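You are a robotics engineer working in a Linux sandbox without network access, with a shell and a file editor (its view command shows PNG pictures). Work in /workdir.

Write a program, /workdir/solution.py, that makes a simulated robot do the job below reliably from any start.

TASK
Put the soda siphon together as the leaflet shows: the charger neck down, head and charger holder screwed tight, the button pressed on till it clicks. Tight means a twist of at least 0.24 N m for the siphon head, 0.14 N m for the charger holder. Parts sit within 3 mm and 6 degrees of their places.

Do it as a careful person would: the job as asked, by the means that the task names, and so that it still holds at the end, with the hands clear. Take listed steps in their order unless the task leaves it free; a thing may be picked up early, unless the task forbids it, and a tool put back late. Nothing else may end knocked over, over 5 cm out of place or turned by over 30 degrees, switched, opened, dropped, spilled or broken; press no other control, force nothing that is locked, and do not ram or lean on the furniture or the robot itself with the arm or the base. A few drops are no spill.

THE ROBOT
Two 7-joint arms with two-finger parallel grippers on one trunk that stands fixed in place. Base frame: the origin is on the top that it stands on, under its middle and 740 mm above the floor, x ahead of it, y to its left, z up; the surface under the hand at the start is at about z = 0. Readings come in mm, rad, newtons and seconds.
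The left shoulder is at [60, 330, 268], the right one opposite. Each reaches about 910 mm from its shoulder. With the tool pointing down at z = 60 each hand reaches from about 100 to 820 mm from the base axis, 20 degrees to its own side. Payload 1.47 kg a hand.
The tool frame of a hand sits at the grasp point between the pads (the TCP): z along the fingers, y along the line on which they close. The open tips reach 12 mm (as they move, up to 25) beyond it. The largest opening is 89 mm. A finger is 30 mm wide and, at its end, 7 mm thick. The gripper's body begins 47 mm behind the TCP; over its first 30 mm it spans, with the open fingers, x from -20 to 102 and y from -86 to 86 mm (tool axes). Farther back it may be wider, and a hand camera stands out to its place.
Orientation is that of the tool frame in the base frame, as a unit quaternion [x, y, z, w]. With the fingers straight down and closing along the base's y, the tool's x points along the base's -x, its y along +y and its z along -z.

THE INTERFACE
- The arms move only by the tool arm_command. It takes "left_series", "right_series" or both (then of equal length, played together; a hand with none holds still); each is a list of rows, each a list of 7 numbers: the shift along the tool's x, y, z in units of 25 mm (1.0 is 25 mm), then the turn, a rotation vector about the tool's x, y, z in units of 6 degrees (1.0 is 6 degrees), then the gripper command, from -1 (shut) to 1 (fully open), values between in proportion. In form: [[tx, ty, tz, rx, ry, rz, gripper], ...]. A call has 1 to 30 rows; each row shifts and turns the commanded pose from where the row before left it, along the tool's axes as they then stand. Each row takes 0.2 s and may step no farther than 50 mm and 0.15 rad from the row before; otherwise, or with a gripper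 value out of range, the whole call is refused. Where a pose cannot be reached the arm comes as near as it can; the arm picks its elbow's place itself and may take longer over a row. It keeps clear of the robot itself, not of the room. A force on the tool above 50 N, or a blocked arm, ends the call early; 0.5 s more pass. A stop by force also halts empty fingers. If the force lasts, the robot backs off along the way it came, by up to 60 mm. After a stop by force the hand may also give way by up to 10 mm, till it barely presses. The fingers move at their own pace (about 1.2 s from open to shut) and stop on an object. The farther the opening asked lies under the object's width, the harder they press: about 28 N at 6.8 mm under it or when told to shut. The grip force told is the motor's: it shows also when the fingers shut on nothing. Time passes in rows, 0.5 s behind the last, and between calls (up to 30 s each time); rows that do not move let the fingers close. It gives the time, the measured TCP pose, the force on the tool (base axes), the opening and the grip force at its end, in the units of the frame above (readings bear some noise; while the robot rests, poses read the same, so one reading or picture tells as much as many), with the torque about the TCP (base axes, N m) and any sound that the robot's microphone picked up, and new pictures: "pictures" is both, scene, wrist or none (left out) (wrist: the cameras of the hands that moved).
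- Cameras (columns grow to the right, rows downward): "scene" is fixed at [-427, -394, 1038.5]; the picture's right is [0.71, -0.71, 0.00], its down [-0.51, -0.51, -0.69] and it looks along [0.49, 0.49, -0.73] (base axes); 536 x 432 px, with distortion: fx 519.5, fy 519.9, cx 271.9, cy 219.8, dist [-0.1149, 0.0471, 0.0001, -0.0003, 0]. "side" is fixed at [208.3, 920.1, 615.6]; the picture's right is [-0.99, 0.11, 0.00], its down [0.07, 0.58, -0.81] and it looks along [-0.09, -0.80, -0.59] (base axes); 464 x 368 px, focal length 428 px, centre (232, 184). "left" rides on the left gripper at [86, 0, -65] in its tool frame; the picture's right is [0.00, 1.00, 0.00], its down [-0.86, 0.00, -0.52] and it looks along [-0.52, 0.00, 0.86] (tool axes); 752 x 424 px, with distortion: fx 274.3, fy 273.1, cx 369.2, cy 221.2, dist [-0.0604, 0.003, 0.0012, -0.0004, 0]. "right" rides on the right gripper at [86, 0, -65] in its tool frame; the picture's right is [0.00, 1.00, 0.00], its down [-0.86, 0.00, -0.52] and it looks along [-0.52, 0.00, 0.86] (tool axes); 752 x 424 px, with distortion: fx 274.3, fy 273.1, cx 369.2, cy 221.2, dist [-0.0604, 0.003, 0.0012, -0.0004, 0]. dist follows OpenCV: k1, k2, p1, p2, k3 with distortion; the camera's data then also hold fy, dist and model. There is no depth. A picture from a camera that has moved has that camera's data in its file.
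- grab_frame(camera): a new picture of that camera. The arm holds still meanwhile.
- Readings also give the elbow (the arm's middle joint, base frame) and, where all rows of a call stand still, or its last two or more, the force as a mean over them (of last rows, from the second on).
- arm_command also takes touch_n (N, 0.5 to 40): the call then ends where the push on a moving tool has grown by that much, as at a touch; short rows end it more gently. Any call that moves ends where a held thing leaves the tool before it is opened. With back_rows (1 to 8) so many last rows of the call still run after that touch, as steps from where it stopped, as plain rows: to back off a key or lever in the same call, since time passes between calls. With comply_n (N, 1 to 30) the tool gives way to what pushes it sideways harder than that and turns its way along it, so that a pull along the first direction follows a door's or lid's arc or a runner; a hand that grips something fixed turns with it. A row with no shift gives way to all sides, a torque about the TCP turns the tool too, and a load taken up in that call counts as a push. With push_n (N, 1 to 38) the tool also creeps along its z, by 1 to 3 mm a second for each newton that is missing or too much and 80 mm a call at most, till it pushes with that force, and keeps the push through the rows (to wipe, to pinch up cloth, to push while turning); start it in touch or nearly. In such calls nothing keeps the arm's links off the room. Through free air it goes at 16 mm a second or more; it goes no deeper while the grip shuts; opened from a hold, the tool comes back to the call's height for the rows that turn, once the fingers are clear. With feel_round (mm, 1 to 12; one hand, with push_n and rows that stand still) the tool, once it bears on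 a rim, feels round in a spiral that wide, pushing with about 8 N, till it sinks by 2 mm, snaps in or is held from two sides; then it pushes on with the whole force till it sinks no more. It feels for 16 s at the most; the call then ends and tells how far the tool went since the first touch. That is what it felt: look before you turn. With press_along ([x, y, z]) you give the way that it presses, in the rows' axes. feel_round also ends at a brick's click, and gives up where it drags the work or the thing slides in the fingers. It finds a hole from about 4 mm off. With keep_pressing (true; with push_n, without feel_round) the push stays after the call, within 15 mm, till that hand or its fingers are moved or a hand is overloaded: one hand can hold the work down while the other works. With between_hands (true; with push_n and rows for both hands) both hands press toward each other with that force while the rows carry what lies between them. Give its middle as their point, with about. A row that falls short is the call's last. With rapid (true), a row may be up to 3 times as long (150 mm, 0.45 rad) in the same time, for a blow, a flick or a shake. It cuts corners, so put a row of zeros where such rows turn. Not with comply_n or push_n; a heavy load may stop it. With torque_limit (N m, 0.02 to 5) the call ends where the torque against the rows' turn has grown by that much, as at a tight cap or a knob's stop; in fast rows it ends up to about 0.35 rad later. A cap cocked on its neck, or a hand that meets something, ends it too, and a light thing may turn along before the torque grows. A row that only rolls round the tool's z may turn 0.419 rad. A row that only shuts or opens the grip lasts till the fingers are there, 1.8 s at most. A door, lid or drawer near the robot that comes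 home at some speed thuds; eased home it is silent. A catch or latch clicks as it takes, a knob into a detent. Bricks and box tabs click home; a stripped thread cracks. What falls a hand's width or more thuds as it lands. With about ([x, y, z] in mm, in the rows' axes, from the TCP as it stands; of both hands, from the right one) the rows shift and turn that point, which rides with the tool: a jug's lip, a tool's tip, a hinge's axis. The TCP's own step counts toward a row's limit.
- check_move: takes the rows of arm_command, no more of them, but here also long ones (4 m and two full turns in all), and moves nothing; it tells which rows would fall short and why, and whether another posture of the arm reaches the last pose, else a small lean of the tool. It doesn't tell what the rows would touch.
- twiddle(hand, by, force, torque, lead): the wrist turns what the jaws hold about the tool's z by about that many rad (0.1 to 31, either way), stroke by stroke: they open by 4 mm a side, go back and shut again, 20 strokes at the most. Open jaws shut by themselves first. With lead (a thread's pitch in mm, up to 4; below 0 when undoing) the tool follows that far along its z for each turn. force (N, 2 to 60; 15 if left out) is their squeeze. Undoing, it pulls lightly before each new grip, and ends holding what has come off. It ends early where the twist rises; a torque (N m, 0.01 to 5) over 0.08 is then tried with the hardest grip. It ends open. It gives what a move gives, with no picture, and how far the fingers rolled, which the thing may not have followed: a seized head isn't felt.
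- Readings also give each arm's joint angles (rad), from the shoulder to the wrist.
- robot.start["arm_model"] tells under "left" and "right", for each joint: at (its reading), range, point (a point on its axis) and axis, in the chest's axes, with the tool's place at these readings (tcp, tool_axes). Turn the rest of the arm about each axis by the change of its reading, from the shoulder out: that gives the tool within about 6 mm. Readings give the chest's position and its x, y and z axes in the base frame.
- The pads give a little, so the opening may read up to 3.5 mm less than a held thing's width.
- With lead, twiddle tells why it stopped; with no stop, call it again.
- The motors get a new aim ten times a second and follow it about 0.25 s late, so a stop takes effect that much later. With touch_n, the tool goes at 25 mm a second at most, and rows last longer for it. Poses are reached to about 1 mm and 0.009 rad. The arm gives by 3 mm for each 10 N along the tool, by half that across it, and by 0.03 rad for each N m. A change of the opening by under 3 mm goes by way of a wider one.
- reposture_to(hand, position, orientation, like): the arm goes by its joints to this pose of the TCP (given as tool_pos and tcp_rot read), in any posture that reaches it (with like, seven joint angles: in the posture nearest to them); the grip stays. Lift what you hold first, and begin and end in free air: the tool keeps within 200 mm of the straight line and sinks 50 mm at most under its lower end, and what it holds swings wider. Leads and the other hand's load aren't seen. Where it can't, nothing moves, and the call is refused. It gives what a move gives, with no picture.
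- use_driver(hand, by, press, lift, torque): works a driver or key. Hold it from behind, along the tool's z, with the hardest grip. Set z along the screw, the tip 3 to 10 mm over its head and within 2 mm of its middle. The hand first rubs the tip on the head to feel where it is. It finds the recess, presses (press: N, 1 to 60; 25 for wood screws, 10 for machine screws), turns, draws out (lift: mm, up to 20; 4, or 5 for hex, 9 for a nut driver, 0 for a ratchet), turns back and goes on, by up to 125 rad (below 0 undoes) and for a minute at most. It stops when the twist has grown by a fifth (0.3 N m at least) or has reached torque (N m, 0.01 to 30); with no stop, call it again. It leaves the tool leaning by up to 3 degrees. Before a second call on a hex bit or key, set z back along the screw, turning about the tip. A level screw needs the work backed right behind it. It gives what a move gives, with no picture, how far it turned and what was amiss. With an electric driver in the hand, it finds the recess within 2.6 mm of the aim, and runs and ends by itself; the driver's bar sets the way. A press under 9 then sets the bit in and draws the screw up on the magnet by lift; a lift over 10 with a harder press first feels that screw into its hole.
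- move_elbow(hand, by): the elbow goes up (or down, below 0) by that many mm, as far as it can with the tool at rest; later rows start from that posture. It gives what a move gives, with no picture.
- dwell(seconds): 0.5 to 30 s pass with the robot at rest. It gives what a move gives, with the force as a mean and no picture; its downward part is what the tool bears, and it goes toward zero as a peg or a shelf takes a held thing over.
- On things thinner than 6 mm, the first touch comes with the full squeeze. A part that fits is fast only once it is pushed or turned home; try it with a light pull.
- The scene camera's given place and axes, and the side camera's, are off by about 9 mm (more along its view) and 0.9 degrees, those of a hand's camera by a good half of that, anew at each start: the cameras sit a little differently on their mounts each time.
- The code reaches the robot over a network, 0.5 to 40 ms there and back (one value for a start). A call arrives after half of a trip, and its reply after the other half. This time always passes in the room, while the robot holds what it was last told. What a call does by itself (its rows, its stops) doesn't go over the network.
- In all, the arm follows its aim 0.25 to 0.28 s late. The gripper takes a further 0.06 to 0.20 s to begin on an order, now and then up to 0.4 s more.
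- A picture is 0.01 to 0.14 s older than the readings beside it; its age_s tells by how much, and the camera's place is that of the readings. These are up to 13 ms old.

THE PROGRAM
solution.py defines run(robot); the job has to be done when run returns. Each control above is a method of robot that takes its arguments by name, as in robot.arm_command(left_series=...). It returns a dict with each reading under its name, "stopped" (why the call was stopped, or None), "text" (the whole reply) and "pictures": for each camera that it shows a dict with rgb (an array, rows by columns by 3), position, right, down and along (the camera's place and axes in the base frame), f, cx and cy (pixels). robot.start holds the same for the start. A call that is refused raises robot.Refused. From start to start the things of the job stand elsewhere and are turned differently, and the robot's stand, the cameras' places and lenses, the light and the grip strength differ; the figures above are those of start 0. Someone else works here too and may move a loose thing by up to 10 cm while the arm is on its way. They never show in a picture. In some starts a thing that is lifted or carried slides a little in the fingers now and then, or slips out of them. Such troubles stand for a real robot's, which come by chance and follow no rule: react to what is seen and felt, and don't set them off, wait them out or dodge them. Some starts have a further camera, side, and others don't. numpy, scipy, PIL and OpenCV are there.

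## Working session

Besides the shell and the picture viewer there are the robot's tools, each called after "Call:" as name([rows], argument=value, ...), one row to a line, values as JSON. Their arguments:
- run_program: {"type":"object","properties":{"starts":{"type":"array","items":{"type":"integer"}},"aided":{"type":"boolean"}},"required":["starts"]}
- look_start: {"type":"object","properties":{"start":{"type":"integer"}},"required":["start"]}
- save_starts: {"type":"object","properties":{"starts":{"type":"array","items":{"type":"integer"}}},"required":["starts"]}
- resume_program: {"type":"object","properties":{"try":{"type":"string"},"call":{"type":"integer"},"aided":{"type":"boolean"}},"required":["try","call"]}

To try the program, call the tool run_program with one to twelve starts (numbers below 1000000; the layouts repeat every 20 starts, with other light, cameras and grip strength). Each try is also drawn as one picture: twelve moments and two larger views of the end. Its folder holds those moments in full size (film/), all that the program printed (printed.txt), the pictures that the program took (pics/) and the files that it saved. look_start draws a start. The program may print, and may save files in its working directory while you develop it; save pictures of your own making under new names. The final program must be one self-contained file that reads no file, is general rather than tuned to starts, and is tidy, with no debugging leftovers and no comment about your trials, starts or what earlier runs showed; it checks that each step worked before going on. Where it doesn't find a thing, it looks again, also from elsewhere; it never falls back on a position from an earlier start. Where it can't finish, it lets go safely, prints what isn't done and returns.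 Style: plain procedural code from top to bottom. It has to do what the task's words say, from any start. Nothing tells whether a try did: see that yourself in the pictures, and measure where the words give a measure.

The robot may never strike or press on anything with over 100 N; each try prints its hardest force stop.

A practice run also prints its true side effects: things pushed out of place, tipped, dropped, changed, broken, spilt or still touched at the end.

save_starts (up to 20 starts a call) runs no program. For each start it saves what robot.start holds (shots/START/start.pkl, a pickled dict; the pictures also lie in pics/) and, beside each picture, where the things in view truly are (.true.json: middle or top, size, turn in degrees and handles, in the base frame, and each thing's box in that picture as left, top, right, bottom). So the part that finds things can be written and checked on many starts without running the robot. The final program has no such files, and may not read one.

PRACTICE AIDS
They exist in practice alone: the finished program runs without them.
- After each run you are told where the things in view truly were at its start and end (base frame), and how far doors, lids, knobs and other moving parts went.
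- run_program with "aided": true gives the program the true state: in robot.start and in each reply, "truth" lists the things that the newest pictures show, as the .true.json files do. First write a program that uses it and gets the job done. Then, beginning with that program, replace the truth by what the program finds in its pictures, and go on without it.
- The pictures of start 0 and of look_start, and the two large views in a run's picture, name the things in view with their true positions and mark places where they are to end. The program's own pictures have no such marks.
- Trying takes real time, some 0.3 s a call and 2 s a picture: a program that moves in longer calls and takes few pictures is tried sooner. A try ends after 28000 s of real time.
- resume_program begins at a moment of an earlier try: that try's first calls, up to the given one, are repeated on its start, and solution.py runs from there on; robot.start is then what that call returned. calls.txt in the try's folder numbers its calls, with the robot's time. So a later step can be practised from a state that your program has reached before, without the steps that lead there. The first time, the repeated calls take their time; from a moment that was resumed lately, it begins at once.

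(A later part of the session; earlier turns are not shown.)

View /workdir/runs/039_start24/film.png

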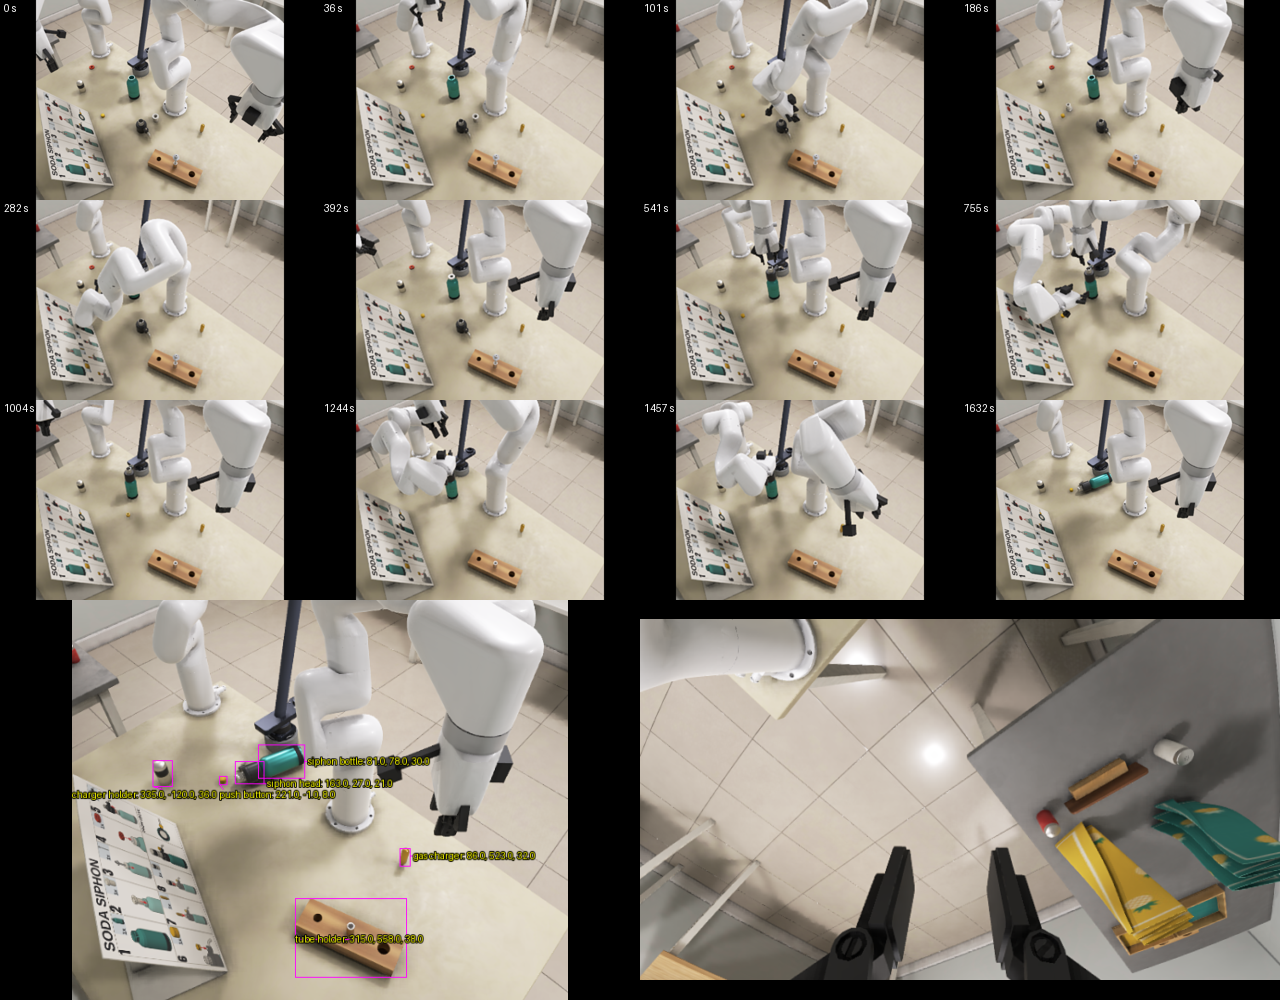

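```bash
cd /workdir; wc -l dev/p*.py; cat dev/mk.sh dev/mkfinal.sh; ls runs | tail -30
```

```text
   619 dev/p1_arm.py
   170 dev/p2_camera.py
    45 dev/p3_table.py
   142 dev/p4_shapes.py
   118 dev/p5_fit.py
   249 dev/p6_find.py
   142 dev/p7_survey.py
   378 dev/p8_plan.py
   486 dev/p9_job.py
  2349 total
#!/bin/sh
# usage: mk.sh file...   (dev build: all parts + devlog + extras)
cd /workdir/dev && cat p[0-9]*.py devlog.py "$@" > ../solution.py
#!/bin/sh
cd /workdir/dev && cat p[0-9]*.py | grep -v '#DEV$' > ../solution.py
035_start26
035_start28
035_start30
035_start33
035_start38
036_start26
037_start40
037_start41
037_start42
037_start43
037_start44
037_start45
037_start46
037_start47
038_start48
038_start49
038_start50
038_start51
038_start52
038_start53
038_start54
038_start55
039_start21
039_start24
039_start25
039_start26
039_start30
039_start33
039_start36
039_start38
```

```bash
cd /workdir; cat dev/p9_job.py
```

```text
# ---------------------------------------------------------------- taking and placing

def holding(name):
    return next((hand for hand in HANDS if state['load'][hand] and state['load'][hand][0] == name), None)


def close_on(hand, name, width, within=2.5):
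    """Shut the fingers, and check by their opening that they have the part."""
    wide = state['width'][hand]
    set_fingers(hand, 0.0)
    log('  shut on', name, opening_of(hand), state['now'][hand + '_gripper_force'], np.array(state['now'][hand + '_ft_force']))  #DEV
    if abs(opening_of(hand) - width) > within:
        set_fingers(hand, wide)
        raise Trouble(f'the fingers missed the {name}')


def draw_back(hand):
    """Lead a hand out the way it came in."""
    poses, state['way back'][hand] = state['way back'][hand], []
    for pose in reversed(poses):
        slide(hand, pose, 12.0)


def shove(name, way):
    """Push a part toward the open with the shut fingers. It may roll on, and has to be found anew."""
    hand, path = way['hand'], way['path']
    print(f'The {name} is hemmed in; shoving it free.')
    state['way back'][hand] = path[:1]
    if not feel_toward(hand, path[1], 4.0):
        state['way back'][hand] = path[:2]
        feel_toward(hand, path[-1], 4.0)
    state['last seen'][name] = way['to']
    del world[name]
    draw_back(hand)


def take(name, way):
    """Take a part, with a last look from close by, and lift it clear."""
    hand, before = way['hand'], world[name]
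    view, move = look_at(hand, name)
    upright = tilt_of(before[1]) < 0.1
    if name in state['last seen'] and before[0][2] < 100:
        check_rest(name, view)
    if upright:
        move = world[name][0] - before[0], np.eye(3)
    path = [compose(move, pose) for pose in way['path']]
    state['way back'][hand] = path[:1]
    slide(hand, path[1], within=1.5)
    for k in range(2, len(path)):
        state['way back'][hand] = path[:k]
        if feel_toward(hand, path[k], 5.0) and np.linalg.norm(tool_of(hand)[0] - path[-1][0]) > 2:
            raise Trouble(f'the fingers touched something by the {name}')
    close_on(hand, name, way['part'], 2.5 if upright else 4.5)
    planned, real = [compose(invert(tool), world[name]) for tool in (path[-1], tool_of(hand))]
    state['load'][hand] = name, (real[0] * [1, 0, 1] + planned[0] * [0, 1, 0], real[1])
    state['misses'] = 0
    del world[name]
    draw_back(hand)


def fetch(name):
    way = set_out(plan_fetching, name)
    (shove if 'to' in way else take)(name, way)


def load_pose(hand):
    return compose(tool_of(hand), state['load'][hand][1])


def carrying(hand, spot, height):
    """The tool's pose with the held part upright at a height over a spot, turned no more than needed."""
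    return compose(standing(*spot[:2], height, yaw_of(load_pose(hand)[1])), invert(state['load'][hand][1]))


def heard(*sounds):
    return any(sound in state['heard'] for sound in sounds)


def lower(hand, name):
    """Lower the held part till it bears on its seat. Where it lands on a rim, try again a little aside."""
    foot, touch = seat_of(name)
    goes_over = {'gasket': 'riser tube', 'head': 'gasket'}.get(name)
    entry = compose(world['bottle'], stack[goes_over])[0] if goes_over else foot
    first = state['dice'].uniform(0, 2 * math.pi)
    for k, radius in enumerate((0.0, 1.3, 1.5, 1.8, 2.3, 2.8)):
        aside = radius * heading(first + 2.4 * k)
        slide(hand, carrying(hand, entry + aside, touch + 5), within=0.5)
        state['heard'] = ''
        if not (feel_toward(hand, carrying(hand, foot + 0.5 * aside, foot[2] - 1.5), 3.0, 2.0 if name == 'button' else 3.5)
                or feel_toward(hand, shifted(tool_of(hand), -6 * UP), 2.0, 1.0)):
            raise Trouble(f'there is nothing under the {name}')
        short = load_pose(hand)[0][2] - foot[2]
        log('  lowered', name, 'short %.1f' % short, 'aside', (load_pose(hand)[0] - foot)[:2], np.array(state['now'][hand + '_ft_force']), state['heard'])  #DEV
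        if press_on(hand) if name == 'button' else name == 'bottle' or short < SEAT[name][2]:
            return
        slide(hand, shifted(tool_of(hand), UP * (touch + 5 - load_pose(hand)[0][2])), 10.0)
    state['misses'] += 1
    raise Trouble(f'the {name} does not go in')


def press_on(hand):
    """Press the button down, gently enough not to tip the bottle. Returns whether it clicked."""
    if not heard('snap', 'click') and load_pose(hand)[0][2] < SEAT['button'][1] - 3:
        feel_toward(hand, shifted(tool_of(hand), -5 * UP), 7.0, 1.0)
    return heard('snap', 'click')


def let_go(hand):
    """Open the fingers; returns the pose that the part had."""
    pose = load_pose(hand)
    state['last seen'][state['load'][hand][0]], state['load'][hand] = pose[0], None
    set_fingers(hand, min(opening_of(hand) + PLAY, WIDEST))
    return pose


def lay_down(hand):
    """Put the held part down on a free spot."""
    way = set_out(plan_laying, hand)
    state['way back'][hand] = way['path'][:1]
    slide(hand, way['path'][1])
    feel_toward(hand, shifted(way['path'][2], -UP), 2.0, 2.0)
    let_go(hand)
    draw_back(hand)


def move_bottle(hand):
    """Stand the held bottle on its site."""
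    way = set_out(plan_placing, 'bottle', hand, state['load'][hand][1])
    measure_load(take_view(hand))
    state['way back'][hand] = way['path'][1:2]
    slide(hand, way['path'][1])
    lower(hand, 'bottle')
    place, rot = let_go(hand)
    world['bottle'], state['site'] = standing(*place[:2], 0.0, yaw_of(rot)), None
    state['way back'][hand] = [shifted(tool_of(hand), 60 * UP)]
    draw_back(hand)


def put_on(hand):
    """Put the held part on its seat, let go, and see that it sits there. A slanting view only tells that the bottle is still there."""
    name = state['load'][hand][0]
    way = set_out(plan_placing, name, hand, state['load'][hand][1])
    before = world['bottle']
    view = look_at(hand, 'bottle')[0]
    slanting = unit(before[0] + UP * SEAT[name][1] - camera_of(view)[0])[2] > -0.78
    if slanting:
        world['bottle'] = before
    measure_load(view)
    if not fit_to_seat(name, state['load'][hand][1], opening_of(hand)):
        raise Trouble(f'the {name} sits badly in the fingers')
    path = [shifted(pose, world['bottle'][0] - before[0]) for pose in way['path']]
    state['way back'][hand] = path[:2]
    slide(hand, path[1])
    lower(hand, name)
    rot = let_go(hand)[1]
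    if name == 'head':
        world['bottle'] = standing(*world['bottle'][0], yaw_of(rot))
    stack[name] = standing(*SEAT[name][0])
    draw_back(hand)
    confirm(name, None if slanting else look_at(hand, 'bottle')[0])


# ---------------------------------------------------------------- checking the siphon

def look_down_on_bottle():
    """Two pictures of the siphon from above."""
    way = set_out(plan_looking)
    first = look_at(way['hand'], 'bottle')[0]
    slide(way['hand'], way['path'][1])
    return [first, take_view(way['hand'])]


def measure_seated(name, views):
    """Where a part's foot is in the bottle's frame, if it shows at or over its seat; otherwise None."""
    noted = stack.pop(name)
    doubts = level_doubts(1.0) + [[0, 0, 3.0, 0, 0, 0]]
    pose, match = fit_widely(name, views, compose(world['bottle'], noted), doubts, [2.0, 2.0, 4.0])
    log_fit('seated', name, pose, match)  #DEV
    stack[name] = noted
    return compose(invert(world['bottle']), pose)[0] if match > 0.3 else None


def is_seated(name, foot):
    """Whether a part with its foot here sits on its seat, or on its thread."""
    lowest, highest = THREAD.get(name, SEAT[name][0][2:])[0], SEAT[name][0][2]
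    return foot is not None and np.linalg.norm((foot - SEAT[name][0])[:2]) < 4 and lowest - 6 < foot[2] < highest + 4


def confirm(name, view=None):
    """See that a part sits on its seat, if need be with a second look. One that does not is taken off the stack."""
    foot = view and measure_seated(name, [view])
    if not is_seated(name, foot):
        foot = measure_seated(name, look_down_on_bottle())
    if not is_seated(name, foot) or (name == 'button' and heard('pop')):
        rot = stack.pop(name)[1]
        state['done'].discard(name)
        if foot is not None:
            world[name] = compose(world['bottle'], (foot, rot))
        raise Trouble(f'the {name} is not on its seat')
    if name in ('riser tube', 'gasket'):
        stack[name] = standing(*foot[:2], SEAT[name][0][2])
    if name not in THREAD:
        state['done'].add(name)
    print(f'The {name} sits on its seat.')


def recover(name):
    """Find a thing that has gone. A part that was lost over the bottle may have fallen into place."""
    spot = state['last seen'][name]
    if name != 'bottle' and spot[2] > 20 and np.linalg.norm((spot - seat_of(name)[0])[:2]) < 20:
        for hand in HANDS:
            park(hand)
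        state['last seen'][name], stack[name] = spot * [1, 1, 0], standing(*SEAT[name][0])
        confirm(name)
    else:
        search(name)
    if name == 'bottle' and 'head' not in stack:
        choose_site()


# ---------------------------------------------------------------- screwing

def grip_for_turning(hand, name, yaw, higher=5.0):
    slide(hand, turning_pose(name, yaw, stack[name][0][2] + higher), 10.0, within=1.2)
    close_on(hand, name, GRASP[name][1])


def turn(hand, name, angle, step, **options):
    """Roll the gripped part on by an angle, or till the twist rises. Returns how far it went, and whether it was stopped."""
    before = yaw_of(tool_of(hand)[1])
    stopped = play(hand, roll_rows(hand, angle, step) + still_rows(hand, 3 * (step < 0.05)), **options)
    place, rot = tool_of(hand)
    if opening_of(hand) < GRASP[name][1] - 6 or np.linalg.norm((place - world['bottle'][0])[:2]) > 8:
        raise Trouble(f'the fingers lost the {name}')
    world['bottle'] = place * [1, 1, 0], world['bottle'][1]
    turned = (before - yaw_of(rot) + 0.3) % (2 * math.pi) - 0.3
    log('  turned %.2f of %.2f' % (turned, angle), 'z %.1f' % place[2], np.array(state['now'][hand + '_ft_force']), 'T', state['now'][hand + '_wrist_torque'][2])  #DEV
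    return turned, bool(stopped)


def ease_off(hand, name):
    """Take the push off, which also lets the arm spring back sideways with the siphon; then open the fingers."""
    push = max(state['now'][hand + '_ft_force'][2], 0.0)
    play(hand, [[0.0, 0.0, -0.4 * push / 25, 0.0, 0.0, 0.0, -1.0]])
    world['bottle'] = tool_of(hand)[0] * [1, 1, 0], world['bottle'][1]
    set_fingers(hand, GRASP[name][1] + PLAY - 4)


def roll_open(hand, name, yaw, angle):
    """Roll the open fingers from a yaw by an angle, clear of what is under them."""
    slide(hand, turning_pose(name, yaw, stack[name][0][2] + 5), within=2.0)
    if play(hand, roll_rows(hand, angle, 0.35)):
        raise Trouble(f'the {hand} hand was stopped on its way')


def look_from_above(hand, name, yaw, rolls=LOOKING_ROLLS):
    """Rise off a part that is being turned, and find anew where the siphon stands, where its spout points and how high the part is."""
    height, views = stack[name][0][2] + 60, []
    slide(hand, turning_pose(name, yaw, height))
    set_fingers(hand, GRASP[name][1] + PLAY + 16)
    for roll in rolls[::-1]:
        slide(hand, turning_pose(name, yaw - roll, height))
        views.append(take_view(hand))
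    pose, match = fit_standing('bottle', views, world['bottle'][0], 3.0)
    log_fit('above', 'bottle', pose, match)  #DEV
    if match < SHOWS:
        state['last seen']['bottle'] = world.pop('bottle')[0]
        raise Trouble('the bottle is not where it was')
    world['bottle'] = pose
    foot = measure_seated(name, views)
    if not is_seated(name, foot):
        confirm(name)
        raise Trouble(f'the {name} did not show well')
    stack[name] = standing(0, 0, np.clip(foot[2], THREAD[name][0], SEAT[name][0][2]))
    set_fingers(hand, GRASP[name][1] + PLAY - 4)


def run_down(hand, name, yaw, stroke):
    """Screw a part down, stroke by stroke, till it sits. A light push keeps the bottle from turning along.

    Returns whether a rising twist ended it."""
    seat, stops = THREAD[name][0], 0
    to_go = (stack[name][0][2] - seat) / PITCH * 2 * math.pi
    for _ in range(round(1.5 * to_go / stroke) + 3):
        grip_for_turning(hand, name, yaw)
        play(hand, still_rows(hand, 3), push_n=11)
        turned, stopped = turn(hand, name, stroke, 0.25, push_n=11, torque_limit=0.11)
        to_go -= 0.9 * turned
        stops = stops + 1 if stopped else 0
        stack[name] = standing(0, 0, seat + max(to_go, 0) * PITCH / (2 * math.pi))
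        ease_off(hand, name)
        roll_open(hand, name, yaw - turned, -turned)
        if to_go < (5 if stopped else -5) or stops == 2:
            break
    return stops > 0


def turn_back(hand, name, yaw, stroke):
    """Turn a part that binds on its thread back by most of a turn, lift it and set it down again, so that it can start anew."""
    print(f'The {name} binds; turning it back.')
    for _ in range(math.ceil(5 / stroke)):
        roll_open(hand, name, yaw, stroke)
        grip_for_turning(hand, name, yaw - stroke)
        play(hand, still_rows(hand, 4), push_n=18)
        turn(hand, name, -stroke, 0.25, push_n=18)
        ease_off(hand, name)
    grip_for_turning(hand, name, yaw, 2.0)
    gripped = tool_of(hand)
    feel_toward(hand, shifted(gripped, 8 * UP), 6.0, 2.0)
    feel_toward(hand, shifted(gripped, -3 * UP), 3.0, 2.0)
    log('  reseated', tool_of(hand)[0] - gripped[0], np.array(state['now'][hand + '_ft_force']))  #DEV
    ease_off(hand, name)


def spin_spout_from(hand, name, yaw, side, stroke):
    """Turn the whole siphon on the table till a hand that comes from a side has room under the spout."""
    for _ in range(3):
        past = (side - yaw_of(world['bottle'][1])) % (2 * math.pi)
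        if SPOUT_ROOM < past < 2 * math.pi - SPOUT_ROOM - 0.7:
            return
        grip_for_turning(hand, name, yaw)
        turned = turn(hand, name, min((2.4 - past) % (2 * math.pi), stroke), 0.2)[0]
        ease_off(hand, name)
        roll_open(hand, name, yaw - turned, -turned)
        look_from_above(hand, name, yaw)


def hold_bottle(hand, beside):
    way = set_out(plan_hold, hand, beside, yaw_of(world['bottle'][1]))
    state['way back'][hand] = way['path'][:1]
    slide(hand, way['path'][1], within=1.5)
    state['way back'][hand] = way['path'][:2]
    if feel_toward(hand, way['path'][2], 6.0, 5.0):
        raise Trouble('the fingers touched something by the bottle')
    close_on(hand, 'bottle', 59.5)


def tighten(hand, name, push):
    """Turn the part on in small steps till the wrist reads the twist that it is to have. Returns the twist that it bore."""
    wanted, twists = THREAD[name][2], []
    play(hand, still_rows(hand, 5), push_n=push)
    for _ in range(24):
        step = 0.0 if twists and twists[-1] > wanted - 0.02 else 0.05
        turn(hand, name, step, 0.025, push_n=push)
        twists.append(abs(state['now'][hand + '_wrist_torque'][2]))
        if len(twists) > 2 and np.mean(twists[-3:]) > wanted - 0.03:
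            break
    return max(np.convolve(twists, np.ones(3) / 3))


def screw_tight(name):
    """Screw a part down and tighten it, with the other hand on the bottle or else pressing it hard on the table."""
    way = set_out(plan_screwing, name)
    hand, helper, yaw = way['hand'], other_hand(way['hand']), yaw_of(-way['path'][0][1])
    state['way back'][hand] = way['path'][:1]
    look_from_above(hand, name, yaw)
    for _ in range(4):
        stopped = run_down(hand, name, yaw, way['stroke'])
        look_from_above(hand, name, yaw)
        share_left = (stack[name][0][2] - THREAD[name][0]) / (SEAT[name][0][2] - THREAD[name][0])
        if share_left < (0.5 if stopped else 0.25):
            break
        if share_left >= 0.5:
            turn_back(hand, name, yaw, way['stroke'])
    else:
        raise Trouble(f'the {name} does not screw down')
    stack[name] = standing(0, 0, THREAD[name][0])
    if way['hold']:
        spin_spout_from(hand, name, yaw, yaw_of(way['hold']['path'][-1][1]), way['stroke'])
        hold_bottle(helper, way['postures'][2])
        look_from_above(hand, name, yaw, (0.0,))
    grip_for_turning(hand, name, yaw, 0.0)
    twist = tighten(hand, name, {'head': 25, 'holder': 6}[name] if way['hold'] else {'head': 36, 'holder': 20}[name])
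    ease_off(hand, name)
    slide(hand, shifted(tool_of(hand), 45 * UP))
    set_fingers(helper, WIDEST)
    draw_back(helper)
    look_from_above(hand, name, yaw)
    state['way back'][hand] = []
    if twist < THREAD[name][3]:
        raise Trouble(f'the {name} did not come tight')
    stack[name] = standing(0, 0, THREAD[name][0])
    state['done'].add(name)
    print(f'The {name} is screwed on with {twist:.2f} N m.')


# ---------------------------------------------------------------- the job

def is_done(name):
    return name in stack and name in state['done']


def can_be_seated(hand):
    """Whether it is worth taking the held part to its seat as it sits in the fingers."""
    name, grip = state['load'][hand]
    return state['misses'] < 3 and fit_to_seat(name, grip, opening_of(hand)) and (state['tried'] or plan_placing(name, hand, grip))


def do_next_step(name):
    """Do what is due next for a part, or first for the bottle if that is not standing where it should."""
    if holding('bottle') or 'bottle' not in world or tilt_of(world['bottle'][1]) > 0.1 or state['site'] is not None:
        name = 'bottle'
    hand = holding(name)
    if name in stack:
        (screw_tight if name in THREAD else confirm)(name)
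    elif not hand:
        (fetch if name in world else recover)(name)
    elif can_be_seated(hand):
        (move_bottle if name == 'bottle' else put_on)(hand)
    else:
        lay_down(hand)


def get_clear():
    """After a trouble: open the empty hands and lead both out the way they came in."""
    for hand in HANDS:
        try:
            if state['load'][hand] is None and state['width'][hand] == 0:
                push = np.clip(state['now'][hand + '_ft_force'][2], 0, 40)
                if push > 3:
                    play(hand, rows_to(hand, shifted(tool_of(hand), 0.4 * push * UP), 20.0))
                set_fingers(hand, min(max(opening_of(hand), 26) + PLAY, WIDEST))
            draw_back(hand)
        except Trouble as trouble:
            print(f'While drawing back, {trouble}.')


def assemble(name):
    """Work on a part, step by step and through troubles, till it is done."""
    troubles = []
    for _ in range(50):
        if is_done(name):
            return
        try:
            do_next_step(name)
            state['tried'].clear()
        except Trouble as trouble:
            print(f'Trouble: {trouble}.')
            log('^')  #DEV
            get_clear()
            troubles.append(str(trouble))
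            if troubles.count(troubles[-1]) > 8:
                raise Stuck(f'time after time {trouble}') from trouble
    raise Stuck(f'too much went wrong with the {name}')


def check_button():
    """See that the button is still on after the turning, and press it on again if not."""
    try:
        confirm('button')
    except Trouble as trouble:
        print(f'Trouble: {trouble}.')
        assemble('button')


def finish():
    """Put down what is still held, and draw both arms up."""
    for hand in HANDS:
        try:
            if state['load'][hand]:
                lay_down(hand)
            park(hand)
        except Trouble as trouble:
            print(f'At the end, {trouble}.')


def run(robot):
    for known in (state, world, stack):
        known.clear()
    state.update({'robot': robot, 'now': robot.start, 'dice': np.random.default_rng(0), 'mount': {}, 'heard': '',
                  'width': dict.fromkeys(HANDS, WIDEST), 'load': dict.fromkeys(HANDS), 'last seen': {}, 'tried': [], 'done': set(), 'misses': 0,
                  'trail': {hand: [] for hand in HANDS}, 'way back': {hand: [] for hand in HANDS}})
    views = [make_view(name, picture) for name, picture in robot.start['pictures'].items()]
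    [keep_view(view, robot.start) for view in views]  #DEV
    try:
        take_stock(views)
        choose_site()
        for name in ORDER:
            assemble(name)
        check_button()
        print('The siphon is assembled.')
    except Stuck as reason:
        print(f'Stopped, because {reason}. Not done: ' + ', '.join(name for name in ORDER if not is_done(name)) + '.')
    finish()
```

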